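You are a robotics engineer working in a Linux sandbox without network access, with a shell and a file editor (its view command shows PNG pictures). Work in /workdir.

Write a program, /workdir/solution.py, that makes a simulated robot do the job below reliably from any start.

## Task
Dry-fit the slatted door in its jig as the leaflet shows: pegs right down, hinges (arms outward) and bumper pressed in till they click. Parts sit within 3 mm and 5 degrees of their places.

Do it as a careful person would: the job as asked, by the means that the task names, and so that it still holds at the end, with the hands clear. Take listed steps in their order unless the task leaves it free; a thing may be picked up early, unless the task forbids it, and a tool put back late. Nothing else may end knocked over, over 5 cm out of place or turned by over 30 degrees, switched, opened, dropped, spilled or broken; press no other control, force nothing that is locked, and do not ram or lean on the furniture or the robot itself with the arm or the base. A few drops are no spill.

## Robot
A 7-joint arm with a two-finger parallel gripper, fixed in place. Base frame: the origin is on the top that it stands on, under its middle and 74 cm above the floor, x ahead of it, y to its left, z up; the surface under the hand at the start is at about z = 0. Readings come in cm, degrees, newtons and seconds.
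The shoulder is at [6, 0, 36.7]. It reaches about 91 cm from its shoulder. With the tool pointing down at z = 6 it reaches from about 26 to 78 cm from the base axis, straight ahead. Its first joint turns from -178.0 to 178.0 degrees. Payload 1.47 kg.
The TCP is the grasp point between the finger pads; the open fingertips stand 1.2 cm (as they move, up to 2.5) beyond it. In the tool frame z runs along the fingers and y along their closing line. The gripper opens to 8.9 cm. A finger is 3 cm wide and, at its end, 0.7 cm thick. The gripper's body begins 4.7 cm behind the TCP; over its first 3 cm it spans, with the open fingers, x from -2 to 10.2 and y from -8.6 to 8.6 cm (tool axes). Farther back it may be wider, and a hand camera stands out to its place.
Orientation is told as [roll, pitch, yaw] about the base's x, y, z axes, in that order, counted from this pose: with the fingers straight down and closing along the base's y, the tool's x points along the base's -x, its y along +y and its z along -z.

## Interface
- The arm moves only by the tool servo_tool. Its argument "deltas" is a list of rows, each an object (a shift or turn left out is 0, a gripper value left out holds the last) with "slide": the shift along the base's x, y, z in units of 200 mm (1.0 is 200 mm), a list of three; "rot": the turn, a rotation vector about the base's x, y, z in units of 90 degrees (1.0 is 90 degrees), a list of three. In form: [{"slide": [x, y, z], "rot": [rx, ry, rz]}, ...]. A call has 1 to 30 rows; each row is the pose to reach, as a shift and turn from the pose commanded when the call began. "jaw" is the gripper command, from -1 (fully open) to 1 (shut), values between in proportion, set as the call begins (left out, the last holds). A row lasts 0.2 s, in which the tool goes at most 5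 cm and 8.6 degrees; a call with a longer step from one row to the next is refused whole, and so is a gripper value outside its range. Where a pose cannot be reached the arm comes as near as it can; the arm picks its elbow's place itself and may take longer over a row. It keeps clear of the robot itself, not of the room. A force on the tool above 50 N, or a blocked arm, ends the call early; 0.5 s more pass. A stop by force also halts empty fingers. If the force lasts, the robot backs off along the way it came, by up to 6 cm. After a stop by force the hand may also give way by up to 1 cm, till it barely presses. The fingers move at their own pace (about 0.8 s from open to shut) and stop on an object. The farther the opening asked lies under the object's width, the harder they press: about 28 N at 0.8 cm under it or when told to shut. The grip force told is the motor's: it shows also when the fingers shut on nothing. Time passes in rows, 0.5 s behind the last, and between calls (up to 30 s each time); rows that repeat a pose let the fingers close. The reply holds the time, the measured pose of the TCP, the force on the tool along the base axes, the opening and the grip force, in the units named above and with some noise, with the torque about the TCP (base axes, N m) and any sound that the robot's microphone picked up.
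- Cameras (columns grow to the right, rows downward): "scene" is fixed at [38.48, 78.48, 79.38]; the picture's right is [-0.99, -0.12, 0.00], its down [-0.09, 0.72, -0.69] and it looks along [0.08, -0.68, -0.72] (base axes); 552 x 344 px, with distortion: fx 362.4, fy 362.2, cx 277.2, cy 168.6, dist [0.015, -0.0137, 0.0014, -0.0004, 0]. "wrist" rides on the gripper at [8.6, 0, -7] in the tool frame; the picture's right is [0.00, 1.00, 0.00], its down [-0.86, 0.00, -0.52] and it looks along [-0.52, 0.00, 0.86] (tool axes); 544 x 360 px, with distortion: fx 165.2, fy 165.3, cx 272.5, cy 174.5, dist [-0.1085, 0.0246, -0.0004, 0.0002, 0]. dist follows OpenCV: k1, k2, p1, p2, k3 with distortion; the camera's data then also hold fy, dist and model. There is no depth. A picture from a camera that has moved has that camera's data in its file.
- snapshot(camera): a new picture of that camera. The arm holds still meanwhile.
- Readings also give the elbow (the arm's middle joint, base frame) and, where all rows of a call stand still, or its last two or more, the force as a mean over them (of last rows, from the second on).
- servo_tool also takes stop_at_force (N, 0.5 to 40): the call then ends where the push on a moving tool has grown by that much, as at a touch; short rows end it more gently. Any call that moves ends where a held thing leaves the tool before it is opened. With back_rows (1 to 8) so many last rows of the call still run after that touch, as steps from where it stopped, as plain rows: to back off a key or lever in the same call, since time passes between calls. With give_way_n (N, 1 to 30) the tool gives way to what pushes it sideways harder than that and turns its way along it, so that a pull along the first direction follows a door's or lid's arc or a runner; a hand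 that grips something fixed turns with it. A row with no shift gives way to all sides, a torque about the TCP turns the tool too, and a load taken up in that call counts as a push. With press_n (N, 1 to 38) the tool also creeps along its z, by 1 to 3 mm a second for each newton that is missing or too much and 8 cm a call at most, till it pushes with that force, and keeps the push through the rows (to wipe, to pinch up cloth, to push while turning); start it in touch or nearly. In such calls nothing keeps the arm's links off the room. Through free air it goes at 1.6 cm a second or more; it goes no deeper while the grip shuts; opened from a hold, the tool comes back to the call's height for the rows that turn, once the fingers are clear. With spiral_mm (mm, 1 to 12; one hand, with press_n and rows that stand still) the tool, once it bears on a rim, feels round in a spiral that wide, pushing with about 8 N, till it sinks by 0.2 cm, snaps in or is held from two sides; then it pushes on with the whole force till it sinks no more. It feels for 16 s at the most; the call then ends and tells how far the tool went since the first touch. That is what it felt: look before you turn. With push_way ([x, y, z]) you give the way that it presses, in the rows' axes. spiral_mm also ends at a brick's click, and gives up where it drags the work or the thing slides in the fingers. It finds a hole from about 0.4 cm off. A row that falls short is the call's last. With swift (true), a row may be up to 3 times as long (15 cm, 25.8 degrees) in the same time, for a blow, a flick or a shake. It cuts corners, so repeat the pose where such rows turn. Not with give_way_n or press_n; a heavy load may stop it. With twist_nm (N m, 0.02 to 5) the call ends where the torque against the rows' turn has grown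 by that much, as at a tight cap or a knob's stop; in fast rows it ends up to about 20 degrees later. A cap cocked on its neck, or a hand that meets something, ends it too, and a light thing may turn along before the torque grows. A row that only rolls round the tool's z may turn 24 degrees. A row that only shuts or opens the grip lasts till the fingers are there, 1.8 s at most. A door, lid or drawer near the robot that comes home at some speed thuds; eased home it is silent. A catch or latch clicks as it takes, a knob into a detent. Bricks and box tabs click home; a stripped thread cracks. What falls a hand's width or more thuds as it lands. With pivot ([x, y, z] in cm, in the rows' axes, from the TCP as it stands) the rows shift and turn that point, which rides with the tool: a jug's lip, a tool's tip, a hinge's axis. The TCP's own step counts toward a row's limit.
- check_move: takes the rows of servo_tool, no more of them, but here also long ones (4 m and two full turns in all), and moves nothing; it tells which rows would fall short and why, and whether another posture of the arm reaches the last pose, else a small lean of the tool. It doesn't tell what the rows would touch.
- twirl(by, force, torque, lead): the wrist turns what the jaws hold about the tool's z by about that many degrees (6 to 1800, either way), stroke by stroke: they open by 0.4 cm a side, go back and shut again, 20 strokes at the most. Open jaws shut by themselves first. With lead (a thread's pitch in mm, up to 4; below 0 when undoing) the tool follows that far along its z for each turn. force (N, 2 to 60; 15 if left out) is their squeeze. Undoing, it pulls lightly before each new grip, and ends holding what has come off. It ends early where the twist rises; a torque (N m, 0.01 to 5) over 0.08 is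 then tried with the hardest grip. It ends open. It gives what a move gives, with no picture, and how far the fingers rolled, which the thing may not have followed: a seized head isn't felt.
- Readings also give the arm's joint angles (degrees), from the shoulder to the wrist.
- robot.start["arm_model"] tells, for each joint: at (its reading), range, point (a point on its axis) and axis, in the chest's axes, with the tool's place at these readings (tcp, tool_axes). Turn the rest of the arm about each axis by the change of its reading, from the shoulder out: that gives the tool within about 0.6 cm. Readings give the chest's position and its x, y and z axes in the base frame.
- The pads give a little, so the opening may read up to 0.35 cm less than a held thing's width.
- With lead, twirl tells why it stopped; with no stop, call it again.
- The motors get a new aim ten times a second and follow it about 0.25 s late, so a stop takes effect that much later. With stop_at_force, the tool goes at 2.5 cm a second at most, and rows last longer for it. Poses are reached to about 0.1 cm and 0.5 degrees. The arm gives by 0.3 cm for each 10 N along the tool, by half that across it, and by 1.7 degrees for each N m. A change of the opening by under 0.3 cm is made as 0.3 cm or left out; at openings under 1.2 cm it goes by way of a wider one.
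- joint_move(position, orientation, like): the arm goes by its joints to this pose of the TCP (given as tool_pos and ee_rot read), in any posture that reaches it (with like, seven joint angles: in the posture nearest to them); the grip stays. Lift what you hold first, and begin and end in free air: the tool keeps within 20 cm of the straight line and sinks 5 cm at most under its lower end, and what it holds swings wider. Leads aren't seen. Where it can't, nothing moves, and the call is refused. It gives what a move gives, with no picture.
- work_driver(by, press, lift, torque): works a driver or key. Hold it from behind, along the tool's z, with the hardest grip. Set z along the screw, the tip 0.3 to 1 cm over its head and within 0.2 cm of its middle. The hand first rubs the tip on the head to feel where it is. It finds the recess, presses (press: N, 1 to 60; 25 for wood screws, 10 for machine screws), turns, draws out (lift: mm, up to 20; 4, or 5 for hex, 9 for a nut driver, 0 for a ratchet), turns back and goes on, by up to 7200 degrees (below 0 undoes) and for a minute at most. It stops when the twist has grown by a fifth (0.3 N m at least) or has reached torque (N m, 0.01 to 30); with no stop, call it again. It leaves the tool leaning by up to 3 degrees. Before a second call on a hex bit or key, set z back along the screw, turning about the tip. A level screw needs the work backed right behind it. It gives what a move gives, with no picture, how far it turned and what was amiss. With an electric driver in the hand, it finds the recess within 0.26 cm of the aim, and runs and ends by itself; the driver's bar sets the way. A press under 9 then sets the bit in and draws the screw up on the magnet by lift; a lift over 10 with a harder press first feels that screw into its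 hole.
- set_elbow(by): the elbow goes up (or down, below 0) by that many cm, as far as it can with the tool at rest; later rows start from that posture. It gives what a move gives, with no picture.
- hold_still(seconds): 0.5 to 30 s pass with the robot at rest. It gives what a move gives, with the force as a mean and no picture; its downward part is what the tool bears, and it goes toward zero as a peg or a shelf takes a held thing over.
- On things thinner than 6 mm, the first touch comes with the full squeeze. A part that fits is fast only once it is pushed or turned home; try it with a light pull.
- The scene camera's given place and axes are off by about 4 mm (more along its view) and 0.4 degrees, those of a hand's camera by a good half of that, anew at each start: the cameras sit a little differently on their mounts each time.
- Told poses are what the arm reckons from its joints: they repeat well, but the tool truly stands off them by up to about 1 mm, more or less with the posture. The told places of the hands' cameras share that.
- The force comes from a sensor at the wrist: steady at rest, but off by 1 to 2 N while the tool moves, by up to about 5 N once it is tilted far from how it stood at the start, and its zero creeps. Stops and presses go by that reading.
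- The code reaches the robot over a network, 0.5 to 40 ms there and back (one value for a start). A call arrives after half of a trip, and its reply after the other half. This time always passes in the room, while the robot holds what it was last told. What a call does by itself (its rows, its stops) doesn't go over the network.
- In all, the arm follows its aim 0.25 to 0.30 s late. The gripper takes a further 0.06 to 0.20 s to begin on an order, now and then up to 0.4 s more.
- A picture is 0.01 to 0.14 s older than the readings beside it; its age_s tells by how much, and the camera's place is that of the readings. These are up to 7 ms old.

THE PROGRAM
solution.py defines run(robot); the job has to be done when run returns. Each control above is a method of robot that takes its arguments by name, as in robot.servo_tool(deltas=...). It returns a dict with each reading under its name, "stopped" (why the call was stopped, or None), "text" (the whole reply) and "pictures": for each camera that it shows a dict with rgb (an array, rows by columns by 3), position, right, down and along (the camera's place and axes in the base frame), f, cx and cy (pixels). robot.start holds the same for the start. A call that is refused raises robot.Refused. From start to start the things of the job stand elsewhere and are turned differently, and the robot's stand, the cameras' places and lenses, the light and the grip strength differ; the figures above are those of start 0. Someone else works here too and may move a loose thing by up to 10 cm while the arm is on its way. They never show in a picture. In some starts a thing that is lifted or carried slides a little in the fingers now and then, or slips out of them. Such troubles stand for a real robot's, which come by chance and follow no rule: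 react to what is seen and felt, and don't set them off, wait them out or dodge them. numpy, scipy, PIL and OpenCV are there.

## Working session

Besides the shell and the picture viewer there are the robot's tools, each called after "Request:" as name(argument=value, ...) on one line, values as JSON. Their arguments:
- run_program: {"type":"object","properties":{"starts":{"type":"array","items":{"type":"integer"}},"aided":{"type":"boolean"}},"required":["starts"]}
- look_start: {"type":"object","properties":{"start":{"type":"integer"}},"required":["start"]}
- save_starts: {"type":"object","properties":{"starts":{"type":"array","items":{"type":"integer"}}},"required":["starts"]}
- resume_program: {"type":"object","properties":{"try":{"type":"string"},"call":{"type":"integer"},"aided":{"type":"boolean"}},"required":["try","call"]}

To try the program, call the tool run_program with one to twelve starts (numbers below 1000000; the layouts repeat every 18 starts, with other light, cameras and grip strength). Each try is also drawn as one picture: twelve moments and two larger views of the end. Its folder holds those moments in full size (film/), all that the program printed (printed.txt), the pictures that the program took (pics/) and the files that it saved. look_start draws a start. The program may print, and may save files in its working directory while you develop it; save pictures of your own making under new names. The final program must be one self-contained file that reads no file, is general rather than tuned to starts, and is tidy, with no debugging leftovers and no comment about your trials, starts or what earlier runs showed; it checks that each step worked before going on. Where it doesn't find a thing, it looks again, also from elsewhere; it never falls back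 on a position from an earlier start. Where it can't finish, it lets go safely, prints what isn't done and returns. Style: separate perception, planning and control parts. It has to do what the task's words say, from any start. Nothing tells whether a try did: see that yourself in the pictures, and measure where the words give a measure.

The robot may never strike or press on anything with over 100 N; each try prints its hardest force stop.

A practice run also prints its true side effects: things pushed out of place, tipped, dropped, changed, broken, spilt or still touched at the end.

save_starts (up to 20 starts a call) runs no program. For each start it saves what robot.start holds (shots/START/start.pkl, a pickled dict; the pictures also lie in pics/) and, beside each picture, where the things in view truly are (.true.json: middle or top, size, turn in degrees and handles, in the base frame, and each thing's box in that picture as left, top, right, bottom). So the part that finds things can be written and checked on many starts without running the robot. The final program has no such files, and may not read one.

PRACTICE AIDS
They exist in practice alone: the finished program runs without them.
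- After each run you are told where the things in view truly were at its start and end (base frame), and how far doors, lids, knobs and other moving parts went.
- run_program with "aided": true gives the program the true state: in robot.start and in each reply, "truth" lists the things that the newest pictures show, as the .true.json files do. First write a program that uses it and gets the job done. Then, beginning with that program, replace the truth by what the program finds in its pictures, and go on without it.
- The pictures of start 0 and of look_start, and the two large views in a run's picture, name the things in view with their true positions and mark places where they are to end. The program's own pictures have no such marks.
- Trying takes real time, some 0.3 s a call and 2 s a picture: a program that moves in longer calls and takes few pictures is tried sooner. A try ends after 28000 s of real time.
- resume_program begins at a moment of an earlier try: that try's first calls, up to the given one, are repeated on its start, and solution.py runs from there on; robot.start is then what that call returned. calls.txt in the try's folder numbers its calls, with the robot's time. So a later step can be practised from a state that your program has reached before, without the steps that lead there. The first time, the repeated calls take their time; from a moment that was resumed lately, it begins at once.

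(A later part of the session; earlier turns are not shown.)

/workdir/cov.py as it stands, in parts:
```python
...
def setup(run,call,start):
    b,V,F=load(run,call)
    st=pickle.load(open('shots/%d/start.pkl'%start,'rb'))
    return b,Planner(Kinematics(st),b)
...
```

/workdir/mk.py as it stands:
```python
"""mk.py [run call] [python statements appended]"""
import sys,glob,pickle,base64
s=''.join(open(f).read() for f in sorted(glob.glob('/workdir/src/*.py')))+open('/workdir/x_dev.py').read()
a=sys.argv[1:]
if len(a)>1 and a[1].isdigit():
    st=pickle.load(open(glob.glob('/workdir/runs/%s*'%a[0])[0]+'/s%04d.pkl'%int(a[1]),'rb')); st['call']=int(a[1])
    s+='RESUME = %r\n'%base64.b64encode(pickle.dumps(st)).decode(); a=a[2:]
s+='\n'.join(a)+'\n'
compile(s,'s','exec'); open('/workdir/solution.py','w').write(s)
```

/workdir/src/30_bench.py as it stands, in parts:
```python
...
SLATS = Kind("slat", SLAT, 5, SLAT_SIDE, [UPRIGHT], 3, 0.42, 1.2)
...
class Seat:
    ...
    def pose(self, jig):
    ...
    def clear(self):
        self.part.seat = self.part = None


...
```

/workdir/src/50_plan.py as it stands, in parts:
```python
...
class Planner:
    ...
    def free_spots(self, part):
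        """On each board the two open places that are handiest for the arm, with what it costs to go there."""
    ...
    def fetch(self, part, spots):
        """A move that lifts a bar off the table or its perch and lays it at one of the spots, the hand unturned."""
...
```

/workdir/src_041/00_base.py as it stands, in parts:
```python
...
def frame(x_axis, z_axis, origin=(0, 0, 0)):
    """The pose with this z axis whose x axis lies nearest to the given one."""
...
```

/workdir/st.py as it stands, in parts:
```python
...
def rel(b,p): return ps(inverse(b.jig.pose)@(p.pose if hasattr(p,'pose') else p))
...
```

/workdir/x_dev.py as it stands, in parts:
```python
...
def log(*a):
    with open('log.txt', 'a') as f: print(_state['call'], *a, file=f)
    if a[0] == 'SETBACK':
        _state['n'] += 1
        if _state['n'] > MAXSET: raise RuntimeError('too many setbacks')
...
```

```bash
cd /workdir && cat src/30_bench.py x_dev.py cov.py
```

```text
# ======================================================================================
# Perception: the kinds of parts, their seats in the jig, and what is on the bench
# ======================================================================================

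# Stretches of the bench in the jig's frame: x0, x1, y0, y1.
FRAME_SIDE, SLAT_SIDE, JIG_TOP = (-60, -14, -20, 18), (14, 56, -24, 19), (-14, 14, -24, 20)


def resting(shape, attitude):
    """The shape in this attitude on the ground, with its middle over the origin."""
    x, y, _ = apply(attitude, shape.middle)
    return shift(-x, -y, -apply(attitude, shape.cloud)[:, 2].min()) @ attitude


def lying(shape, roll, middle):
    """The shape on its side, rolled about its z axis, with its middle as low as it gets."""
    poses = (resting(shape, turn(Y, tilt) @ turn(Z, roll)) for tilt in range(72, 109, 3))
    return min(poses, key=lambda pose: apply(pose, middle)[2])


class Kind:
    """A kind of part. It is sought in its sockets on the slat board, then in its rests, spun in steps;
    a sighting counts from the score trust on. entry is how far above its seat it may first touch."""

    def __init__(self, name, shape, count, home, rests, spin, trust, entry, sockets=()):
        self.name, self.shape, self.count, self.home = name, shape, count, home
        self.rests = [resting(shape, rest) for rest in rests]
        self.beds = [rest for rest in self.rests[1:] if 70 < lean(rest[:3, 2]) < 92]
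        self.leanings = [resting(shape, turn(Y, tip) @ rest) for rest in self.rests[1:] for tip in either_way(22)]
        self.spin, self.trust, self.entry, self.sockets = spin, trust, entry, sockets
        self.is_small = bool(sockets)


HINGE_STILES = Kind("hinge stile", HINGE_STILE, 1, FRAME_SIDE, [UPRIGHT], 2, 0.38, 0.62)
BUMPER_STILES = Kind("bumper stile", BUMPER_STILE, 1, FRAME_SIDE, [UPRIGHT], 2, 0.38, 0.62)
RAILS = Kind("rail", RAIL, 2, FRAME_SIDE, [UPRIGHT], 2, 0.4, 0.9)
SLATS = Kind("slat", SLAT, 5, SLAT_SIDE, [UPRIGHT], 3, 0.42, 1.2)
PEGS = Kind("peg", PEG, 4, SLAT_SIDE, [UPRIGHT, turn(Y, 90)], 12, 0.28, 1.8,
            [shift(x, -4.5, 3.0) for x in (-10, -6, -2, 2)])
HINGES = Kind("hinge", HINGE, 2, SLAT_SIDE,
              [UPRIGHT] + [lying(HINGE, roll, (-0.2, 0, 1.8)) for roll in range(0, 360, 30)], 10, 0.36, 0.95,
              [shift(x, -11.5, 2.5) for x in (-7.5, 1.5)])
BUMPERS = Kind("bumper", BUMPER, 1, SLAT_SIDE, [turn(Y, tilt) for tilt in (0, 63, 90, 180)], 20, 0.3, 0.9,
               [shift(9, -11.5, 2.5)])
KINDS = (HINGE_STILES, BUMPER_STILES, RAILS, SLATS, PEGS, HINGES, BUMPERS)
LOOKALIKES = {HINGE_STILES: BUMPER_STILE, BUMPER_STILES: HINGE_STILE}


class Part(Body):
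    """A part as last seen. A vague one has been seen from too far to tell how it lies;
    a perched one has been felt to lie too high in its seat."""

    def __init__(self, kind, pose):
        super().__init__(kind.shape, pose)
        self.kind, self.score, self.seat = kind, 0.0, None
        self.is_level = self.is_vague = self.is_perched = False

    @property
    def middle(self):
        return apply(self.pose, self.shape.middle)

    @property
    def is_on_table(self):
        return self.middle[2] < self.kind.rests[0][2, 3] + 0.4


class Seat:
    """Where a part belongs in the jig. It follows its bearers: (seat, spot in the jig's frame)."""

    def __init__(self, kind, drawn, bearers=()):
        self.kind, self.drawn, self.bearers = kind, drawn, bearers
        self.part, self.clicked = None, False

    @property
    def is_open(self):
        return not self.part and all(seat.part for seat, _ in self.bearers)

    def pose(self, jig):
        step = np.zeros(6)
        if self.bearers and all(seat.part for seat, _ in self.bearers):
            drawn = np.array([spot for _, spot in self.bearers], float)
            truly = np.array([apply(inverse(jig.pose) @ seat.part.pose @ inverse(seat.drawn), spot)
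                              for seat, spot in self.bearers])
            step[:2] = (truly - drawn).mean(0)[:2]
            if not self.kind.shape.is_round:
                step[5] = np.radians(wrap(heading(truly[1] - truly[0]) - heading(drawn[1] - drawn[0])))
        return jig.pose @ moved(self.drawn, step)

    def holds(self, part, jig):
        """Whether the part, as last seen, sits here. A small one may still stand proud."""
        pose = self.pose(jig)
        if not self.kind.is_small:
            return part.shape.apart(part.pose, pose) < 0.4 and not part.is_perched
        spun = abs(np.degrees(difference(part.pose, pose)[5]))
        return part.shape.apart(part.pose, pose) < 0.7 and (part.shape.is_round or spun < 3.5)

    def book(self, part, jig):
        pose = self.pose(jig)
        twin = min(part.shape.twins, key=lambda twin: gap(part.pose @ twin, pose)[1])
        part.pose, part.seat, self.part = pose if self.kind.is_small else part.pose @ twin, self, part

    def clear(self):
        self.part.seat = self.part = None


def leaflet_steps():
    """The seats in the leaflet's order."""
    left = Seat(HINGE_STILES, shift(-9.5, 0, 2.9))
    right = Seat(BUMPER_STILES, shift(9.5, 0, 2.9) @ HALF_TURN)
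    rails = {y: Seat(RAILS, shift(0, y, 2.9), [(left, (-9.5, y, 2.9)), (right, (9.5, y, 2.9))])
             for y in (13.75, -13.75)}
    pegs = [Seat(PEGS, shift(x, y, 3.8), [(stile, (x, y, 2.9)), (rails[y], (x, y, 3.8))])
            for y in rails for x, stile in ((-9.5, left), (9.5, right))]
    slats = [Seat(SLATS, shift(0, y, 3.18), [(left, (-7.5, y, 3.8)), (right, (7.5, y, 3.8))]) for y in SLAT_ROWS]
    hinges = [Seat(HINGES, shift(-10.2, y, 3.8), [(left, (-10.2, y + end, 3.8)) for end in (-1, 1)])
              for y in (7.8, -7.8)]
    bumper = Seat(BUMPERS, shift(10.1, 0, 3.8), [(right, (10.1, 0, 3.8))])
    return [left, right, *rails.values(), *pegs, *slats, *hinges, bumper]


class Bench:
    """The jig, the boards and the parts, as last seen. origin is where the jig stood at first."""

    def __init__(self):
        self.stand, self.jig, self.boards, self.parts = Body(ROBOT_STAND, np.eye(4)), None, [], []
        self.seats, self.origin, self.jig_in_doubt = leaflet_steps(), None, False

    @property
    def fixtures(self):
        return [self.jig, *self.boards]

    @property
    def bodies(self):
        return [self.stand, *self.fixtures, *self.parts]

    @property
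    def door(self):
        """The wooden parts that are in their seats."""
        return [part for part in self.parts if part.seat and not part.kind.is_small]

    @property
    def landmarks(self):
        """What stands still and shows sharp edges."""
        return [body for body in self.fixtures if body.shape is not FRAME_BOARD] + self.door

    def sockets(self, kind):
        """The poses at which something holds a part of the kind: on the slat board, and in the jig."""
        return ([board.pose @ socket for board in self.boards if board.shape is SLAT_BOARD for socket in kind.sockets]
                + [seat.pose(self.jig) for seat in self.seats if seat.kind is kind and seat.is_open])

    def at(self, x, y, z=0.0):
        return apply(self.jig.pose, (x, y, z))

    def around(self, point, reach):
        """The stretch of the bench within reach of a point."""
        x, y, _ = apply(inverse(self.jig.pose), point)
        return x - reach, x + reach, y - reach, y + reach

    def loose(self, kind):
        return [part for part in self.parts if part.kind is kind and not part.seat]

    def missing(self, kind):
        return kind.count - sum(part.kind is kind for part in self.parts)

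    def room(self, points, but=()):
        """How far each point stays from the table, the leaflet (it leans back behind the jig) and all else."""
        x, y, z = apply(inverse(self.origin), points).T
        result = np.minimum(z, np.max([(21.8 - y) * 0.866 + z * 0.5, z - 27, -39 - x], axis=0))
        middle = points.mean(0)
        reach = np.linalg.norm(points - middle, axis=1).max() + 3
        for body in self.bodies:
            if body not in but and body.distance(middle[None], 0)[0] < reach:
                result = np.minimum(result, body.distance(points))
        return result

    def ground(self, spots):
        """The height of what a part would lie on, at these spots in the jig's frame."""
        points = apply(self.jig.pose, np.c_[spots.reshape(-1, 2), np.zeros(spots.size // 2)])
        heights = np.zeros(len(points))
        for height in (1.2, 2.0, 2.55, 3.8):
            for body in self.fixtures + [part for part in self.parts if part.seat]:
                heights[body.distance(points + (height - 0.3) * Z, 0) < 0] = height
        return heights.reshape(spots.shape[:-1])

    def masks(self, views):
        """For each view, the pixels that the known things do not explain. Something may lie on the door."""
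        whole = [part for part in self.parts if part not in self.door]
        return [view.clear(whole, self.fixtures + self.door) for view in views]

    def rate(self, part, views, masks=None):
        """How well the views bear the part out at its pose, from 0 to 1."""
        others = [body for body in self.bodies if body is not part]
        borne = support(part, views, others, masks)
        if part.kind in LOOKALIKES and support(Body(LOOKALIKES[part.kind], part.pose), views, others, masks) > borne:
            return 0.0
        if part.kind is BUMPERS and borne > 0.2:
            borne *= (stands_out(part, views, others) / 0.75) ** 2
        if not part.kind.is_small and borne > 0.2 and self.jig.distance(part.middle[None])[0] < 3:
            behind = [body for body in (self.jig, *self.door) if body is not part]
            borne *= min(1.0, 1.25 * (1 - shows_through(part, views, behind, others)))
        return borne * np.sqrt(colour_match(part, views, others))

    def is_hidden(self, part, view):
        """Whether a small part lies mostly behind other things, so that the view tells little of it."""
        others = [body for body in self.bodies if body is not part]
        return part.kind.is_small and view.sees(apply(part.pose, part.shape.cloud), others).mean() < 0.45

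    def rests_soundly(self, part):
        """Whether the part lies before the leaflet's stand, and neither floats nor sticks in something."""
        room = self.room(apply(part.pose, part.shape.cloud), [part])
        return apply(inverse(self.origin), part.middle)[1] < 19 and room.min() < 0.5 and np.mean(room < -0.3) < 0.1

    def level(self, part, views):
        """Sets the part squarely on what is under it, in one of its rests, if the views fit that as well."""
        part.pose = max((part.pose @ twin for twin in part.shape.twins), key=lambda pose: round(pose[2, 2], 3))
        local, others = inverse(self.jig.pose) @ part.pose, [body for body in self.bodies if body is not part]
        tilt, (x, y, _) = lean(local[:3, 2]), apply(local, part.shape.middle)
        floor, poses = self.ground(apply(local, part.shape.cloud)[:, :2]).max(), []
        if tilt < 20:
            holes = [inverse(self.jig.pose) @ pose for pose in self.sockets(part.kind)]
            heights = [hole[2, 3] for hole in holes if np.linalg.norm(hole[:3, 3] - local[:3, 3]) < 0.7]
            poses = [frame(local[:3, 0], Z, (*local[:2, 3], [*heights, floor + part.kind.rests[0][2, 3]][0]))]
        elif part.shape.is_round:
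            poses = [shift(x, y, floor) @ turn(Z, heading(local[:3, 2])) @ rest for rest in part.kind.rests
                     if abs(lean(rest[:3, 2]) - tilt) < 17]
        best, part.is_level = 0.86 * support(part, views, others), False
        for pose in poses:
            trial = Part(part.kind, self.jig.pose @ pose)
            if abs(trial.middle[2] - part.middle[2]) < (0.6 if tilt < 20 else 0.35):
                fit(trial, views, FLAT, (3, 2), others)
                borne = support(trial, views, others)
                if borne > best:
                    best, part.pose, part.is_level = borne, trial.pose, True

    def perch(self, part, height, views):
        """Finds out which side of a bar has caught on something, given how far that holds its middle up."""
        def trial(tilt):
            part.pose = felt @ tilt
            fit(part, views, spread(0.3, 0.08, 1, 2), (4, 3, 2), self.bodies)
            log('  perch %.2f' % self.rate(part, views), ps(inverse(felt) @ part.pose))  #dev
            return self.rate(part, views), part.pose

        felt, slopes = raised(part.pose, height - 0.1), np.degrees(np.arctan(height / part.shape.high))
        tilts = [turn(axis, angle) for axis, slope in zip((Y, X), slopes) for angle in either_way(0, slope)]
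        part.score, part.pose = max(map(trial, tilts), key=lambda found: found[0])
        snap('perch', views, [part], self)  #dev

    def refit(self, part, views, belief=spread(0.3, 0.3, 5, 5)):
        """Follows a known part into new views. Returns whether they show it."""
        before = part.pose
        fit(part, views, FLAT if part.is_level else belief, (4, 3, 2), self.bodies)
        part.score = self.rate(part, views)
        if part.score < 0.9 * part.kind.trust:
            part.pose = before
        return part.pose is not before

    def jig_support(self, views):
        """How well the views bear out the jig together with the door in it."""
        bodies = [self.jig, *self.door]
        weights = [sum(len(view.outline(body, self.bodies)[0]) for view in views) + 1e-3 for body in bodies]
        return np.average([support(body, views, self.bodies) for body in bodies], weights=weights)

    def follow_jig(self, views):
        """Sets the jig, and the parts in it, to where the views show it."""
        def put(pose):
            carry([self.jig, *(part for part in self.parts if part.seat)], pose)

        def settle(pose):
            put(pose)
            fit(self.jig, views, spread(1.5, 1e-4, 1e-4, 4), (5, 3, 2), self.bodies,
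                [part for part in self.parts if part.seat])
            return self.jig_support(views), self.jig.pose

        before = self.jig.pose
        trials = [settle(before)]
        if trials[0][0] < 0.42:
            jig = find_fixture(JIG, views, before, (-12, 12, -12, 12), np.arange(-30, 31, 2))
            trials += [settle(jig.pose)] if jig else []
        _, pose = max(trials, key=lambda trial: trial[0])
        log('review', [round(float(t[0]), 2) for t in trials], ps(inverse(self.origin) @ pose), '%.2f' % JIG.apart(pose, before))  #dev
        put(pose if JIG.apart(pose, before) > 0.18 else before)
        for view in views:
            register(view, self.landmarks, self.bodies)
        for part in self.door:
            fit(part, views, spread(0.03, 0.01, 0.02, 0.2), (3, 2), self.bodies)
        for seat in self.seats:
            if seat.part and seat.kind.is_small:
                seat.part.pose = seat.pose(self.jig)
        self.jig_in_doubt = False

    def candidates(self, kind, views, limits, count, close=False, leaning=False):
        """The likeliest parts of a kind in a stretch, besides the known ones; best first.
        Close up they may be several poses of one thing."""
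        def apart(pose, other):
            if close:
                return shape.apart(pose, other) > min(2.5, 0.5 * shape.radius)
            return np.linalg.norm(apply(pose, shape.middle) - apply(other, shape.middle)) > min(3, shape.radius)

        shape = kind.shape
        chart = Chart(views, self.masks(views), self.jig.pose, limits, 0.1 + 0.6 * shape.step, shape.radius)
        spins = np.arange(0, 180 if len(shape.twins) > 1 else 360, kind.spin)
        found = []
        rests, overhang = (kind.leanings, 0.75) if leaning else (kind.rests, 0.3)
        for _, pose in chart.search(shape, rests, spins, count, apart, self.ground, overhang):
            part = Part(kind, pose)
            fit(part, views, spread(1, 0.5, 10, 10), (4, 3, 2), self.bodies)
            if self.rests_soundly(part):
                part.score, part.is_vague = self.rate(part, views, chart.masks), kind.is_small and not close
                found.append(part)
        return sorted(found, key=lambda part: -part.score)

    def polish(self, part, views):
        """Fits a part afresh from poses around its own, for as long as that improves it."""
        about, masks = shift(*part.shape.middle), self.masks(views)
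        if part.shape.is_round:
            nudges = [turn(axis, angle) for axis in (X, Y) for angle in either_way(20, 90)]
            nudges += [turn(X, 180), shift(z=0.3), shift(z=-0.3)]
        else:
            nudges = [turn(axis, angle) for axis, size in ((X, 8), (Y, 8), (Z, 12), (Z, 24)) for angle in (size, -size)]
        nudges = [about @ nudge @ inverse(about) for nudge in nudges]
        for _ in range(4):
            trials = [Part(part.kind, part.pose @ nudge) for nudge in [UPRIGHT, *nudges]]
            for trial in trials:
                fit(trial, views, spread(1, 1, 20, 20), (6, 4, 3, 2), self.bodies)
                trial.score = self.rate(trial, views, masks) * self.rests_soundly(trial)
            best = max(trials, key=lambda trial: trial.score)
            if best.score < part.score + 0.01:
                return
            part.pose, part.score = best.pose, best.score

    def in_sockets(self, kind, views):
        """The parts of a kind that the views show standing in their sockets."""
        found = []
        for socket in self.sockets(kind):
            part = Part(kind, socket)
            if all(np.linalg.norm(other.middle - part.middle) > 1 for other in self.parts):
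                fit(part, views, spread(0.08, 0.02, 0.03, 5), (3, 2), self.bodies)
                part.score = self.rate(part, views)
                found.append(part)
        return found

    def best_near(self, kind, views, point, reach):
        """The likeliest poses of a part of the kind that close views show around a point; best first.
        A small part that does not show in any of its rests may lean on something."""
        found = [part for part in self.in_sockets(kind, views) if np.linalg.norm(part.middle - point) < reach]
        limits, close = self.around(point, reach), reach < 6
        for leaning in (False, True) if kind.is_small and reach < 5 else (False,):
            more = self.candidates(kind, views, limits, 16 if kind.is_small else 6, close, leaning)
            found += more
            if all(part.score < 1.6 * kind.trust for part in found):
                for part in more[:3]:
                    self.polish(part, views)
            if any(part.score > 1.2 * kind.trust for part in found):
                break
        return sorted(found, key=lambda part: -part.score)

    def adopt(self, found, views, share=1.0):
        """Takes in, while any are missing, the found parts that score this share of their trust."""
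        new = []
        for part in found:
            alone = all(other.distance(apply(part.pose, part.shape.cloud)).min() > -0.25
                        and np.linalg.norm(other.middle - part.middle) > 0.8 for other in self.parts if not other.seat)
            if self.missing(part.kind) and part.score > share * part.kind.trust and alone:
                self.level(part, views)
                self.parts.append(part)
                new.append(part)
        return new

    def adopt_neighbours(self, part, views):
        """Takes in the missing small parts that close views of a part show beside it."""
        for kind in KINDS:
            if kind.is_small and self.missing(kind):
                self.adopt(self.best_near(kind, views, part.middle, 5.9)[:1], views, 1.15)


np.set_printoptions(suppress=True, linewidth=200)
import time as _time, traceback as _tb, warnings as _w
_w.simplefilter('ignore')
SKIP = (); MAXSET = 4
_log = []; _state = {'n': 0, 'call': 0}
open('log.txt', 'a').close()
def log(*a):
    with open('log.txt', 'a') as f: print(_state['call'], *a, file=f)
    if a[0] == 'SETBACK':
        _state['n'] += 1
        if _state['n'] > MAXSET: raise RuntimeError('too many setbacks')
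def ps(p): return '[%.2f %.2f %.2f | %.1f %.1f %.1f]' % (*p[:3, 3], *Rotation.from_matrix(p[:3, :3]).as_euler('xyz', degrees=True))
def brief(bench, parts): return ' '.join('%.2f(%.1f,%.1f,%.1f T%.0f)' % (c.score, *apply(inverse(bench.jig.pose), c.middle), lean(c.pose[:3, 2])) for c in parts)
def extra(arm):
    return [l[:160] for l in arm.reply['text'].split('\n') if l.split(':')[0] not in ('time','tool_pos','ee_rot','contact_force','mean force','torque','grip_width','finger_force','joint angles','elbow','chest position','chest axes') and not l.startswith('joints allow') and not l.startswith('truth')]
def trace(options, n, arm):
    with open('trace.txt', 'a') as f: print(_state['call'], n, options, ps(arm.aim), arm.reply['tool_pos'], arm.force, arm.opening, arm.joints, extra(arm), file=f)
def report(scout):
    b = scout.bench
    log('jig', ps(b.jig.pose), 'mount', ps(scout.arm.mounts['wrist'].pose), [ps(inverse(b.jig.pose) @ x.pose) for x in b.boards])
    for k in KINDS: log('  ', k.name, brief(b, [p for p in b.parts if p.kind is k]))
def snap(name, views, parts, bench):
    ims = []
    for v in views:
        im = cv2.resize((255 * (v.rgb / 255.) ** .8).astype(np.uint8), None, fx=2, fy=2, interpolation=cv2.INTER_CUBIC)
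        for b in parts:
            px = v.outline(b, bench.bodies)[1]
            for u in ((px + .5) * 2 - .5).round().astype(int): im[u[1]:u[1] + 2, u[0]:u[0] + 2] = (0, 255, 0)
        if parts and parts[0].kind.is_small:
            im = cv2.getRectSubPix(im, (300, 300), tuple(np.clip(v.pixels(parts[0].middle) * 2, 0, (1087, 719)).round()))
        ims.append(im[::-1, ::-1, ::-1])
    if ims: cv2.imwrite('s%04d_%s.jpg' % (_state['call'], name.replace(' ', '_')), np.hstack(ims))
    import pickle
    with open('s%04d.pkl' % _state['call'], 'wb') as f:
        pickle.dump(dict(name=name, call=_state['call'], views=[dict(call=v.call, drift=v.drift, tool=v.tool, opening=v.opening) for v in views], mount=_state['mount'].pose, grey=_state['mount'].grey, jig=bench.jig.pose,
                         boards=[(x.shape is SLAT_BOARD, x.pose) for x in bench.boards], parts=[(p.kind.name, p.pose, p.seat and bench.seats.index(p.seat), p.is_level) for p in bench.parts], focus=[(p.kind.name, p.pose) for p in parts]), f)
class _Counted:
    def __init__(self, robot): self._r, self.start, self.Refused = robot, robot.start, robot.Refused
    def __getattr__(self, name):
        def call(**k):
            _state['call'] += 1
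            return getattr(self._r, name)(**k)
        return call
_view = Arm.view
def _view2(self, *a, **k):
    v = _view(self, *a, **k); v.call = _state['call']; _state['mount'] = self.mounts['wrist']; v.opening = self.opening; return v
Arm.view = _view2
RESUME = None
_survey = Scout.survey
def _resume(self):
    if RESUME is None: return _survey(self)
    import pickle, base64
    s = pickle.loads(base64.b64decode(RESUME)); b = self.bench; m = self.arm.mounts['wrist']
    m.pose, m.grey = s['mount'], s['grey']
    b.jig = Body(JIG, s['jig']); b.origin = s['jig']; b.boards = [Body(SLAT_BOARD if k else FRAME_BOARD, p) for k, p in s['boards']]
    K = {k.name: k for k in KINDS}
    for n, p, seat, lev in s['parts']:
        q = Part(K[n], p); q.is_level = lev; q.is_vague = q.kind.is_small and seat is None and not lev; b.parts.append(q)
        if seat is not None: q.seat = b.seats[seat]; q.seat.part = q
    for n, p in s['focus']:
        if b.missing(K[n]) and K[n].is_small: q = Part(K[n], p); q.is_vague = True; b.parts.append(q)
    _state['call'] = s['call']; _state['mount'] = m
Scout.survey = _resume
STRESS = {}
_fit = Job.fit
def _fit2(self, move, seat):
    k = self.bench.seats.index(seat)
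    if not STRESS.get(k): return _fit(self, move, seat)
    STRESS[k] -= 1
    rng, b = np.random.default_rng(_state['call']), self.bench
    for _ in range(20):
        x, y = rng.uniform(18, 41), rng.uniform(-12, 10)
        h = b.ground(np.array([[x, y]]))[0]
        m = self.planner.move(move.part, FROM_ABOVE[seat.kind], [(b.jig.pose @ shift(x, y, h + 2.2) @ turn(Z, a) @ turn(Y, 42), rng.random()) for a in range(0, 360, 45)], 50)
        if m: break
    log('SCATTER %.1f %.1f' % (x, y))
    self.hand.pick(m); self.hand.carry(m.target, 0); self.hand.let_go(); self.scout.find_again(move.part)
    self.fill(seat)
Job.fit = _fit2
ASKEW = []
_pick = Hand.pick
def _pick2(self, move):
    if move.part.kind is PEGS and ASKEW:
        x, z, p = ASKEW.pop(0); g = move.grasp; sg = np.random.default_rng(_state['call']).choice([-1, 1], 2)
        move.grasp = Grasp(shift(sg[0] * x, 0, z + 1.1) @ turn(Y, sg[1] * p) @ shift(z=-1.1) @ g.entry, g.opening, g.held, g.width, g.cost)
        log('ASKEW', sg[0] * x, z, sg[1] * p)
    return _pick(self, move)
Hand.pick = _pick2
PERCH = {}
_fit3, _sees = Job.fit, Job.sees_home
def _fit4(self, move, seat):
    k = self.bench.seats.index(seat)
    if k not in PERCH: return _fit3(self, move, seat)
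    dx, dy, blind = PERCH.pop(k); log('PERCH', k, dx, dy, blind)
    self.hand.pick(move); t = shift(*self.bench.jig.pose[:3, :3] @ (dx, dy, 0)) @ move.target
    self.hand.carry(t, seat.kind.entry + 0.9); self.hand.measure(); self.hand.lower(t, 4); self.hand.let_go()
    move.part.pose = move.target; _state['blind'] = blind
    self.finish(move.part, seat)
Job.fit = _fit4
Job.sees_home = lambda self, part, seat: _state.pop('blind', 0) or _sees(self, part, seat)
_run = run
def run(robot):
    t = _time.time(); c = _time.process_time()
    try: _run(_Counted(robot))
    except Exception: print(_tb.format_exc()[-120:]); log(_tb.format_exc())
    print('calls', _state['call'], 'real %.0f cpu %.0f' % (_time.time() - t, _time.process_time() - c), 'setbacks', open('log.txt').read().count('SETBACK'))
from st import *
def setup(run,call,start):
    b,V,F=load(run,call)
    st=pickle.load(open('shots/%d/start.pkl'%start,'rb'))
    return b,Planner(Kinematics(st),b)
def sample(b,kind,rng,region,rest=None,roll_on=0.6):
    while True:
        x,y=rng.uniform(*region[:2]),rng.uniform(*region[2:])
        r=rest if rest is not None else kind.rests[-1 if kind is PEGS else rng.integers(1,3)]
        local=shift(x,y)@turn(Z,rng.uniform(0,360))@r
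        h=b.ground(np.array([[x,y]]))[0]
        p=Part(kind,b.jig.pose@raised(local,h))
        room=lambda: b.room(apply(p.pose,p.shape.cloud)+0.1*Z,[p]).min()
        if room()<0.02 or room()>0.2: continue
        if rest is None and rng.random()<roll_on and kind.shape.is_round:
            d=unit(np.cross(p.pose[:3,2],Z))*0.05
            for _ in range(120):
                old=p.pose; p.pose=shift(*d)@old
                if room()<0.02 or b.ground(apply(inverse(b.jig.pose),p.middle)[None,:2])[0]!=h or apply(inverse(b.jig.pose),p.middle)[1]<-20: p.pose=old; break
        return p
def trial(b,pl,p):
    b.parts.append(p); t=time.time()
    spots=pl.free_spots(p); m=pl.stand_up(p,spots); how='S'
    if not m: m=pl.lay_out(p,spots); how='L' if m else '-'
    if not m and hasattr(pl,'rake'):
        if pl.rake(p): how='R'
    b.parts.remove(p)
    return how,m,time.time()-t
if __name__=='__main__':
    run,call,start,kn,n=sys.argv[1],int(sys.argv[2]),int(sys.argv[3]),sys.argv[4],int(sys.argv[5])
    b,pl=setup(run,call,start); kind={k.name:k for k in KINDS}[kn]
    b.parts=[p for p in b.parts if p.seat or p.kind is not kind]
    rng=np.random.default_rng(1)
    for name,region,rest in [('slat side',(15,44,-20,15),None),('door',(-13,14,-19,17),None)]+([('head',(15,44,-20,15),kind.rests[3])] if kind is BUMPERS else []):
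        o='';T=0;bad=[]
        for i in range(n):
            p=sample(b,kind,rng,region,rest); how,m,t=trial(b,pl,p); o+=how; T+=t
            if how=='-': bad.append('(%.1f,%.1f,%.1f h%.0f)'%(*apply(inverse(b.jig.pose),p.middle),heading((inverse(b.jig.pose)@p.pose)[:3,2])))
        print(name,o,'%.1fs'%(T/n),' '.join(bad[:8]),flush=True)
```

```bash
cd /workdir && ls runs | tail -14 && cat st.py && grep -n "DONE" runs/042_start166/log.txt | head -20
```

```text
040_start1019
040_start1022
041_start1011
041_start1015
041_start1017
041_start1020
042_start166
042_start167
042_start169
042_start172
042_start177
042_start179
043_start1026
043_start1032
from dv import *
def log(*a): print(*a)
def brief(bench, parts): return ' '.join('%.2f(%.1f,%.1f,%.1f T%.0f)' % (c.score, *apply(inverse(bench.jig.pose), c.middle), lean(c.pose[:3, 2])) for c in parts)
def picmap(run):
    calls=[l.split() for l in open(run+'/calls.txt')]
    snaps=[int(c[0]) for c in calls if len(c)>3 and c[3]=='snapshot']
    files=sorted((f for f in glob.glob(run+'/pics/*.png') if not os.path.basename(f).startswith('000')),key=lambda f:int(os.path.basename(f).split('_')[0]))
    return dict(zip(snaps[-len(files):],files))
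def load(run,call):
    run=glob.glob('/workdir/runs/%s*'%run)[0]; pm=picmap(run)
    s=pickle.load(open(run+'/s%04d.pkl'%call,'rb'))
    m=Mount(); m.pose,m.grey=s['mount'],s['grey']
    b=Bench(); b.jig=Body(JIG,s['jig']); b.origin=s['jig']; b.boards=[Body(SLAT_BOARD if k else FRAME_BOARD,p) for k,p in s['boards']]
    K={k.name:k for k in KINDS}
    for n,p,seat,lev in s['parts']:
        q=Part(K[n],p); q.is_level=lev; b.parts.append(q)
        if seat is not None: q.seat=b.seats[seat]; q.seat.part=q
    focus=[next((q for q in b.parts if np.allclose(q.pose,p)),None) or Part(K[n],p) for n,p in s['focus']]
    V=[]
    for v in s['views']:
        off=next(k for k in (0,sum(1 for l in open(run+'/log.txt') if 'no swing' in l and int(l.split()[0])<=v['call'])) if all(u['call']-k in pm for u in s['views']))
        w=View(loadpic(pm[v['call']-off]),m,v['tool'],v['opening']); w.drift=v['drift']; V.append(w)
    return b,V,focus
def rel(b,p): return ps(inverse(b.jig.pose)@(p.pose if hasattr(p,'pose') else p))
def view_at(run,call,b,mountfrom,opening):
    run=glob.glob('/workdir/runs/%s*'%run)[0]; pm=picmap(run)
    s=pickle.load(open(run+'/s%04d.pkl'%mountfrom,'rb')); m=Mount(); m.pose,m.grey=s['mount'],s['grey']
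    off=sum(1 for l in open(run+'/log.txt') if 'no swing' in l and int(l.split()[0])<=call)
    v=mkview(pm[call if call in pm else call-off],m,opening); register(v,b.landmarks,b.bodies); return v
25:62 DONE 0 hinge stile 132.8
32:81 DONE 1 bumper stile 166.8
39:98 DONE 2 rail 197.7
48:129 DONE 3 rail 252.7
58:154 DONE 4 peg 294.6
67:178 DONE 5 peg 335.1
79:206 DONE 6 peg 382.9
90:233 DONE 7 peg 427.1
98:252 DONE 8 slat 456.8
107:280 DONE 9 slat 508.1
115:307 DONE 10 slat 553.1
122:325 DONE 11 slat 586.6
129:343 DONE 12 slat 621.2
146:386 DONE 13 hinge 705.3
183:468 DONE 14 hinge 836.2
209:580 DONE 15 bumper 1060.8
```

```bash
cd /workdir && cat src/65_scout.py src/60_arm.py
```

```text
# ======================================================================================
# Control: going about and looking
# ======================================================================================

# Places in the jig's frame to look at, and from how high, for each side of the bench.
STATIONS = {FRAME_SIDE: [(-24, 3, 22), (-28, -3, 22), (-40, 3, 22), (-42, -3, 22)],
            SLAT_SIDE: [(28, 6, 20), (32, 4, 20), (22, -10, 16), (22, -14, 16), (36, -14, 16), (36, -10, 16)],
            JIG_TOP: [(0, 8, 20), (0, -10, 20), (0, -2, 22)]}


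class Scout:
    """Takes the hand about, and keeps the bench up to date with what its camera shows.
    blanks are the sightings that a close look has not borne out."""

    def __init__(self, arm, bench, planner):
        self.arm, self.bench, self.planner = arm, bench, planner
        self.blanks = []

    def travel(self, goal, part=None):
        """Takes the tool to the goal, clear of everything; part is in the hand."""
        arm, joints = self.arm, self.planner.kinematics.posture(goal)
        if joints is None:
            raise Setback("a pose is out of reach")
        held, grip = part and inverse(arm.aim) @ part.pose, arm.opening
        elbow = self.planner.kinematics.chain(joints)[1][3, 2]
        twisting = max(lean(-end[:3, 2]) for end in (arm.aim, goal)) > 35 and gap(arm.aim, goal)[1] > 25
        for attempt in range(3):
            if twisting or attempt:
                self._swing(goal if attempt < 2 else None, joints)
            if part:
                part.pose = arm.aim @ held
            path = self.planner.path(arm.joints, arm.aim, goal, joints, arm.opening, part)
            arrived = arm.opening > grip - 0.6 and arm.follow(path, 2.5 if part else 3.5)
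            if part and (arm.opening < grip - 0.6 or "left the tool" in str(arm.stopped)):
                raise Setback(f"the {part.kind.name} slipped out")
            if arrived and arm.elbow < elbow - 5:
                arm.raise_elbow()
                log('elbow', arm.joints.round(), joints.round(), arm.elbow, elbow)  #dev
            if arrived and (part or arm.elbow > elbow - 15 and np.abs(arm.joints - joints)[4:].max() < 90):
                return
            log('travel trouble', arrived, arm.stopped, arm.joints.round(), joints.round())  #dev
        raise Setback("the arm did not get there")

    def _swing(self, goal=None, posture=None):
        """Rises, and goes by the joints to high over the goal, near its posture, or else to over the jig."""
        arm, kinematics = self.arm, self.planner.kinematics
        arm.follow(self.planner.ascent(arm.aim, 24))
        middle = self.bench.at(0, -6, 32)
        home = tool_pose(middle, heading(-kinematics.outward(middle)))
        ends = [(home, kinematics.posture(home))]
        if goal is not None:
            above = self.planner.ascent(goal, 22)[-1]
            ends = [(above, kinematics.solve(above, posture)), (above, kinematics.posture(above)), *ends]
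        for end, joints in ends:
            if joints is not None and kinematics.slack(joints) > -8 and arm.repose(end, joints):
                return
            log('no swing', joints, arm.stopped)  #dev

    def view(self):
        view = self.arm.view()
        register(view, self.bench.landmarks, self.bench.bodies)
        return view

    def look(self, point, height, earlier=(), take=None):
        """A new view of a point, unlike the earlier ones, in a list; empty if there is no way to it."""
        tool = self.planner.lookout(point, height, self.arm.aim, earlier)
        if tool is None:
            return []
        if self.arm.opening < 8:
            self.arm.grip(FULLY_OPEN)
        self.travel(tool)
        return [(take or self.view)()]

    def tour(self, side, take=None):
        views = []
        for x, y, height in STATIONS[side]:
            views += self.look(self.bench.at(x, y, 2), height, views[-1:], take)
        return views

    def find_jig(self):
        """Finds the jig in the scene camera's picture; if the arm is in the way, it moves aside."""
        arm = self.arm
        arm.line(raised(arm.aim, max(0, 36 - arm.aim[2, 3])))
        for swing in (0, 35, -70):
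            arm.line(turn(Z, swing) @ arm.aim)
            view = arm.view("scene")
            jig = find_fixture(JIG, [view], np.eye(4), (-20, 85, -75, 75), np.arange(0, 360, 4), 0.8)
            log('jig in scene', jig and ps(jig.pose), jig and '%.2f %.2f' % (support(jig, [view]), colour_match(jig, [view])))  #dev
            if jig and support(jig, [view]) > 0.35 and colour_match(jig, [view]) > 0.4:
                self.bench.jig, self.bench.origin = jig, jig.pose
                return
        raise Setback("the jig is not to be seen")

    def survey(self):
        """Finds the jig, the boards and the parts, and how the hand's camera sits and tints."""
        bench, mount, views, sightings = self.bench, self.arm.mounts["wrist"], [], []
        self.find_jig()
        self._swing()
        for _ in range(3):
            views += self.look(bench.at(0, 0, 2), 22, views, self.arm.view)
        for view in views:
            jig = find_fixture(JIG, [view], bench.jig.pose, (-6, 6, -6, 6), np.arange(-4, 5))
            if jig:
                fit(jig, [view], spread(1, 0.5, 0.6, 2), (5, 3, 2))
                log('jig seen', ps(jig.pose), '%.2f %.2f' % (support(jig, [view]), colour_match(jig, [view])))  #dev
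                if support(jig, [view]) > 0.35:
                    sightings.append((view, bench.jig, measure_edges(view, jig, [], 2)))
        if len(sightings) < 2:
            raise Setback("the jig is not where it seemed")
        calibrate(mount, [bench.jig], sightings, (60, 30, 10, 5, 3, 1, 1))
        pad = apply(bench.jig.pose, patch(-6, 6, -10, 10, 2.6))
        mount.grey = np.median(np.concatenate([tint(colours_at(view, pad[view.sees(pad)])) for view in views]), axis=0)
        toured = self._tour_boards()
        for reach in (4, 2):
            sightings = [(view, body, measure_edges(view, body, bench.bodies, reach))
                         for view in sum(toured.values(), views) for body in bench.landmarks]
            calibrate(mount, bench.landmarks, sightings, (2, 1, 0.7))
        bench.origin = bench.jig.pose
        self._find_parts(toured)

    def review(self):
        """Looks the jig over, in case it has been shifted. Returns the views."""
        views = self.tour(JIG_TOP, self.arm.view)
        self.bench.follow_jig(views)
        return views

    def survey_again(self):
        """Forgets all that is loose and finds it afresh."""
        self.review()
        self._find_parts(self._tour_boards())

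    def _tour_boards(self):
        """Goes over both sides of the jig, forgets the loose parts and finds the boards. Returns each side's views."""
        toured = {side: self.tour(side, self.arm.view) for side in (SLAT_SIDE, FRAME_SIDE)}
        self.bench.parts = [part for part in self.bench.parts if part.seat]
        for shape, side in ((SLAT_BOARD, SLAT_SIDE), (FRAME_BOARD, FRAME_SIDE)):
            self.find_board(shape, toured[side])
        return toured

    def find_board(self, shape, views):
        bench, x = self.bench, 30 if shape is SLAT_BOARD else -32
        board = find_fixture(shape, views, bench.origin, (x - 11, x + 11, -11, 11), np.arange(-12, 13, 2),
                             others=[bench.jig, *bench.parts])
        bench.boards = [each for each in (*bench.boards, board) if each and (each is board or each.shape is not shape)]

    def _find_parts(self, toured):
        """The stiles and rails hide most of their board's edges, so it is found afresh once they are known."""
        bench = self.bench
        for view in sum(toured.values(), []):
            register(view, bench.landmarks, bench.bodies)
        for kind in (HINGE_STILES, BUMPER_STILES, RAILS):
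            self._take_stock(kind, toured[FRAME_SIDE], FRAME_SIDE)
        self.find_board(FRAME_BOARD, toured[FRAME_SIDE])
        for kind in KINDS:
            self._take_stock(kind, toured[kind.home], kind.home)
        report(self)  #dev

    def _take_stock(self, kind, views, limits, spare=5):
        """Adds the missing parts of a kind that the views show plainly; returns the doubtful sightings."""
        bench = self.bench
        bench.adopt(bench.in_sockets(kind, views), views)
        if not bench.missing(kind):
            return []
        found = bench.candidates(kind, views, limits, spare + bench.missing(kind))
        log('stock', kind.name, brief(bench, found))  #dev
        sure = bench.adopt(found, views, 1.25 if kind.is_small else 1)
        return [part for part in found if part not in sure and part.score > 0.25 * kind.trust]

    def inspect(self, kind, point, *reaches):
        """Looks closely for a part of the kind, within growing reaches of a point; adds and returns it, or None."""
        bench, views = self.bench, []
        for _ in range(3 if kind.is_small else 2):
            views += self.look(point, 13 if kind.is_small else 20, views)
        for reach in reaches if views else ():
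            found = bench.best_near(kind, views, point, reach)
            if kind.is_small and found and found[0].is_vague and found[0].score < kind.trust:
                found = bench.best_near(kind, views, found[0].middle, 3.5)
            log('inspect', kind.name, brief(bench, found[:3]))  #dev
            snap(kind.name, views, found[:1], bench)  #dev
            for part in bench.adopt(found[:1], views):
                if kind.is_small and lean(part.pose[:3, 2]) > 25:
                    bench.adopt_neighbours(part, views)
                return part
        return None

    def find_again(self, part):
        """Forgets where the part was and looks for it around there. Returns it afresh, or None."""
        self.bench.parts.remove(part)
        point = np.minimum(part.middle, (np.inf, np.inf, 5))
        return self.inspect(part.kind, point, *(3.5, 14)[not part.kind.is_small:])

    def search(self, kind):
        """Goes over the whole bench, the kind's own side first, till it has found one more of the kind."""
        def promise(part):
            return part.score / 2 ** sum(blank.kind is kind and np.linalg.norm(blank.middle - part.middle) < 4
                                         for blank in self.blanks)

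        for side in sorted(STATIONS, key=lambda side: (side != kind.home, side != JIG_TOP)):
            missing = self.bench.missing(kind)
            doubtful = self._take_stock(kind, self.tour(side), side, 12)
            if self.bench.missing(kind) < missing:
                return
            for _ in doubtful[:4]:
                part = max(doubtful, key=promise)
                doubtful.remove(part)
                if self.inspect(kind, part.middle, 3 + 0.3 * kind.shape.radius):
                    return
                self.blanks.append(part)
        raise Setback(f"no {kind.name} is to be seen")


# ======================================================================================
# Control: the arm and the gripper
# ======================================================================================

class Setback(Exception):
    """A step did not work out; the job looks afresh and tries again."""


class Arm:
    """Moves the tool. pose is where it is read to be, aim is where it was last told to be."""

    def __init__(self, robot):
        self.robot, self.kinematics = robot, Kinematics(robot.start)
        self.mounts = {"wrist": Mount(), "scene": Mount()}
        self.sounds = []
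        self._read(robot.start)
        self.aim, self.rest = self.pose, self.force
        self.camera, self.pictures = np.eye(4), 0

    def _read(self, reply):
        self.reply = reply  #dev
        self.stopped = reply["stopped"]
        self.pose = shift(*reply["tool_pos"])
        self.pose[:3, :3] = Rotation.from_euler("xyz", reply["ee_rot"], degrees=True).as_matrix()
        self.pose = self.pose @ FINGERS_DOWN
        self.joints, self.opening, self.elbow = np.array(reply["joint angles"]), reply["grip_width"], reply["elbow"][2]
        self.force = np.array(reply.get("mean force", reply["contact_force"]))
        self.sounds += re.findall(r"snap|click|pop|thud", " ".join(re.findall(r"heard.*", reply["text"])))

    def view(self, camera="wrist"):
        """A new picture, once the arm has settled. The hand is in free air, so the force then counts as none."""
        self._read(self.robot.hold_still(seconds=0.5))
        picture, self.rest = self.robot.snapshot(camera=camera)["pictures"][camera], self.force
        if camera != "wrist":
            return View(picture, self.mounts[camera])
        self.pictures += 1
        seen = inverse(self.pose) @ camera_pose(picture)
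        self.camera = moved(self.camera, difference(seen, self.camera) / self.pictures)
        self.pose = camera_pose(picture) @ inverse(self.camera)
        return View(picture, self.mounts[camera], self.pose, self.opening)

    def _rows(self, poses):
        steps = [difference(pose, self.aim) for pose in poses]
        return [{"slide": (step[:3] / 20).tolist(), "rot": (step[3:] / (np.pi / 2)).tolist()} for step in steps]

    def _servo(self, poses, **options):
        """Runs up to 30 rows, and keeps track of the aim that the robot holds. Returns whether they all ran."""
        start = self.aim
        try:
            self._read(self.robot.servo_tool(deltas=self._rows(poses), **options))
        except self.robot.Refused as refusal:
            raise Setback("a move was refused") from refusal
        self.aim, load = poses[-1], np.linalg.norm(self.force - self.rest)
        trace(options, len(poses), self)  #dev
        off, askew = gap(self.pose, self.aim)
        ran = not self.stopped and off < 1.6 + 0.05 * load and askew < 6
        if not ran:
            way = unit(poses[-1][:3, 3] - start[:3, 3])
            self.aim = shift(*(way * (way @ (self.pose[:3, 3] - self.aim[:3, 3])))) @ self.aim
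        off, askew = gap(self.pose, self.aim)
        if (not ran or load < 3) and (off > 0.3 or askew > 1.2):
            self.aim = self.pose
        elif ran and load < 3:
            step = difference(self.pose, self.aim)
            self.aim = moved(self.aim, 0.6 * np.r_[step[:3] * (off > 0.13), step[3:] * (askew > 0.7)])
        return ran

    def follow(self, waypoints, pace=3.5, **options):
        """Goes through the poses at up to pace cm a row. Returns whether it got to the last."""
        waypoints = list(waypoints)
        while waypoints:
            poses, last = [], self.aim
            while waypoints and len(poses) < 30:
                (distance, angle), step = gap(waypoints[0], last), difference(waypoints[0], last)
                count = int(np.ceil(max(distance / pace, angle / 8) - 1e-6))
                poses += [moved(last, step * k / count) for k in range(1, count + 1)]
                if len(poses) <= 30:
                    last = waypoints.pop(0)
            if poses and not self._servo(poses[:30], **options):
                return False
        return True

    def line(self, goal, pace=3.5, **options):
        return self.follow([goal], pace, **options)

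    def feel(self, goal, force=4.0, pace=0.1):
        """Goes slowly toward the goal. Returns whether it touched something on the way."""
        return not self.line(goal, pace, stop_at_force=force)

    def trim(self, goal):
        """Takes up what the tool stands off the goal, if that is more than the joints' play."""
        if gap(self.pose, goal)[0] > 0.1:
            self._servo([shift(*0.6 * (goal - self.pose)[:3, 3]) @ self.aim])

    def grip(self, opening):
        self._servo([self.aim], jaw=float(np.clip(1 - 2 * opening / FULLY_OPEN, -1, 1)))

    def press(self, force, rows=5, **options):
        """Pushes straight down with a force. The aim creeps meanwhile, so it is taken up afresh."""
        start = self.pose
        self._servo([self.aim] * rows, press_n=force, push_way=[0, 0, -1], **options)
        self.aim = self.pose
        return start[2, 3] - self.pose[2, 3]

    def push(self, most):
        """Pushes down harder step by step, till it hears something or reaches the force, and eases off.
        The arm yields outward under the load, so the aim is led inward to keep the push straight.
        Returns the height at which it ended."""
        start, rest, heard = self.aim, self.force, len(self.sounds)
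        inward = -unit(self.kinematics.outward(self.pose[:3, 3]))
        for _ in range(30):
            force = self.force - rest
            if force[2] > most or len(self.sounds) > heard:
                break
            down = np.clip(0.04 * (most + 1 - force[2]), 0.05, 0.25)
            if not self._servo([shift(*(down * (0.5 * inward - Z) + 0.015 * force * (1, 1, 0))) @ self.aim]):
                break
            log('    push', (self.pose - start)[:3, 3].round(2), (self.force - rest).round(1), self.reply['torque'], self.sounds[heard:])  #dev
        height = self.pose[2, 3]
        self.line(shift(*(self.pose - start)[:3, 3]) @ start, 0.6)
        return height

    def raise_elbow(self):
        with contextlib.suppress(self.robot.Refused):
            self._read(self.robot.set_elbow(by=25))

    def repose(self, goal, joints):
        """Goes to the goal by the joints, ending in the given posture. Returns whether it did."""
        angles = Rotation.from_matrix((goal @ FINGERS_DOWN)[:3, :3]).as_euler("xyz", degrees=True)
        try:
            self._read(self.robot.joint_move(position=goal[:3, 3].tolist(), orientation=angles.tolist(),
                                             like=joints.tolist()))
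        except self.robot.Refused:
            return False
        arrived = not self.stopped and gap(self.pose, goal)[0] < 0.5
        self.aim = goal if arrived else self.pose
        return arrived
```

```bash
cd /workdir && cat > t98.py <<'E'
from cov import *
import re
for run,start in (('042_start166',4),('042_start167',5),('042_start169',7),('042_start172',10),('042_start177',15),('042_start179',17)):
    calls=[int(l.split()[0]) for l in open('runs/%s/log.txt'%run) if ' DONE ' in l and 'slat' in l]
    for k,call in enumerate(calls[::2]):
        b,pl=setup(run,call,start)
        seat=[s for s in b.seats if s.kind is SLATS and s.part][-1]
        p=seat.part; seat.clear(); p.is_perched=True; p.is_level=False
        p.pose=frame(p.pose[:3,0],Z,p.place+0.3*Z)
        t=time.time(); sp=pl.free_spots(p); m=pl.fetch(p,sp)
        print(run,call,len(sp),m and (rel(b,m.target),'%.2f %.2f'%(m.grasp.opening,m.grasp.width)),'%.1f'%(time.time()-t))
E
python3 t98.py
```

```text
042_start166 252 2 ('[-31.59 4.94 1.75 | 0.01 -0.02 -0.42]', '3.10 2.00') 0.1
042_start166 307 2 ('[-31.59 4.94 1.75 | 0.01 -0.02 0.44]', '3.10 2.00') 0.1
042_start166 343 2 ('[-31.59 4.94 1.75 | 0.01 -0.02 -0.76]', '3.10 2.00') 0.1
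042_start167 303 2 ('[-28.56 11.13 1.76 | -0.06 -0.04 0.06]', '3.10 2.00') 0.1
042_start167 355 2 ('[-28.56 11.13 1.76 | -0.06 -0.04 -0.35]', '3.10 2.00') 0.1
042_start167 390 2 ('[-28.56 11.13 1.76 | -0.06 -0.04 0.01]', '3.10 2.00') 0.1
042_start169 234 2 ('[-32.37 7.13 1.78 | 0.03 0.09 -0.40]', '3.10 2.00') 0.1
042_start169 268 2 ('[-32.37 7.13 1.78 | 0.03 0.09 -0.32]', '3.10 2.00') 0.1
042_start169 312 2 ('[-32.37 7.13 1.78 | 0.03 0.09 -0.29]', '3.10 2.00') 0.1
042_start172 293 2 ('[-31.56 4.81 1.77 | 0.14 0.12 -0.15]', '3.10 2.00') 0.1
042_start172 331 2 ('[-31.56 4.81 1.77 | 0.14 0.12 0.27]', '3.10 2.00') 0.1
042_start172 397 2 ('[-31.56 4.81 1.77 | 0.14 0.12 0.07]', '3.10 2.00') 0.1
042_start177 296 2 ('[-32.86 5.43 1.77 | -0.01 0.08 0.13]', '3.10 2.00') 0.2
042_start177 332 2 ('[-32.86 5.43 1.77 | -0.01 0.08 0.22]', '3.10 2.00') 0.1
042_start177 381 2 ('[-32.86 5.43 1.77 | -0.01 0.08 -0.86]', '3.10 2.00') 0.1
042_start179 288 2 ('[-31.53 4.92 1.76 | -0.01 0.02 0.02]', '3.10 2.00') 0.1
042_start179 344 2 ('[-31.53 4.92 1.76 | -0.01 0.02 -0.11]', '3.10 2.00') 0.1
042_start179 379 2 ('[-31.53 4.92 1.76 | -0.01 0.02 0.27]', '3.10 2.00') 0.1
```

```bash
cd /workdir && python3 mk.py 'MAXSET=3' 'SKIP=[4,5,6,7,10,11,12,13,14,15]' 'PERCH={8:(0,0.3,1),9:(0,-0.45,0)}'
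```

```text
(no output)
```

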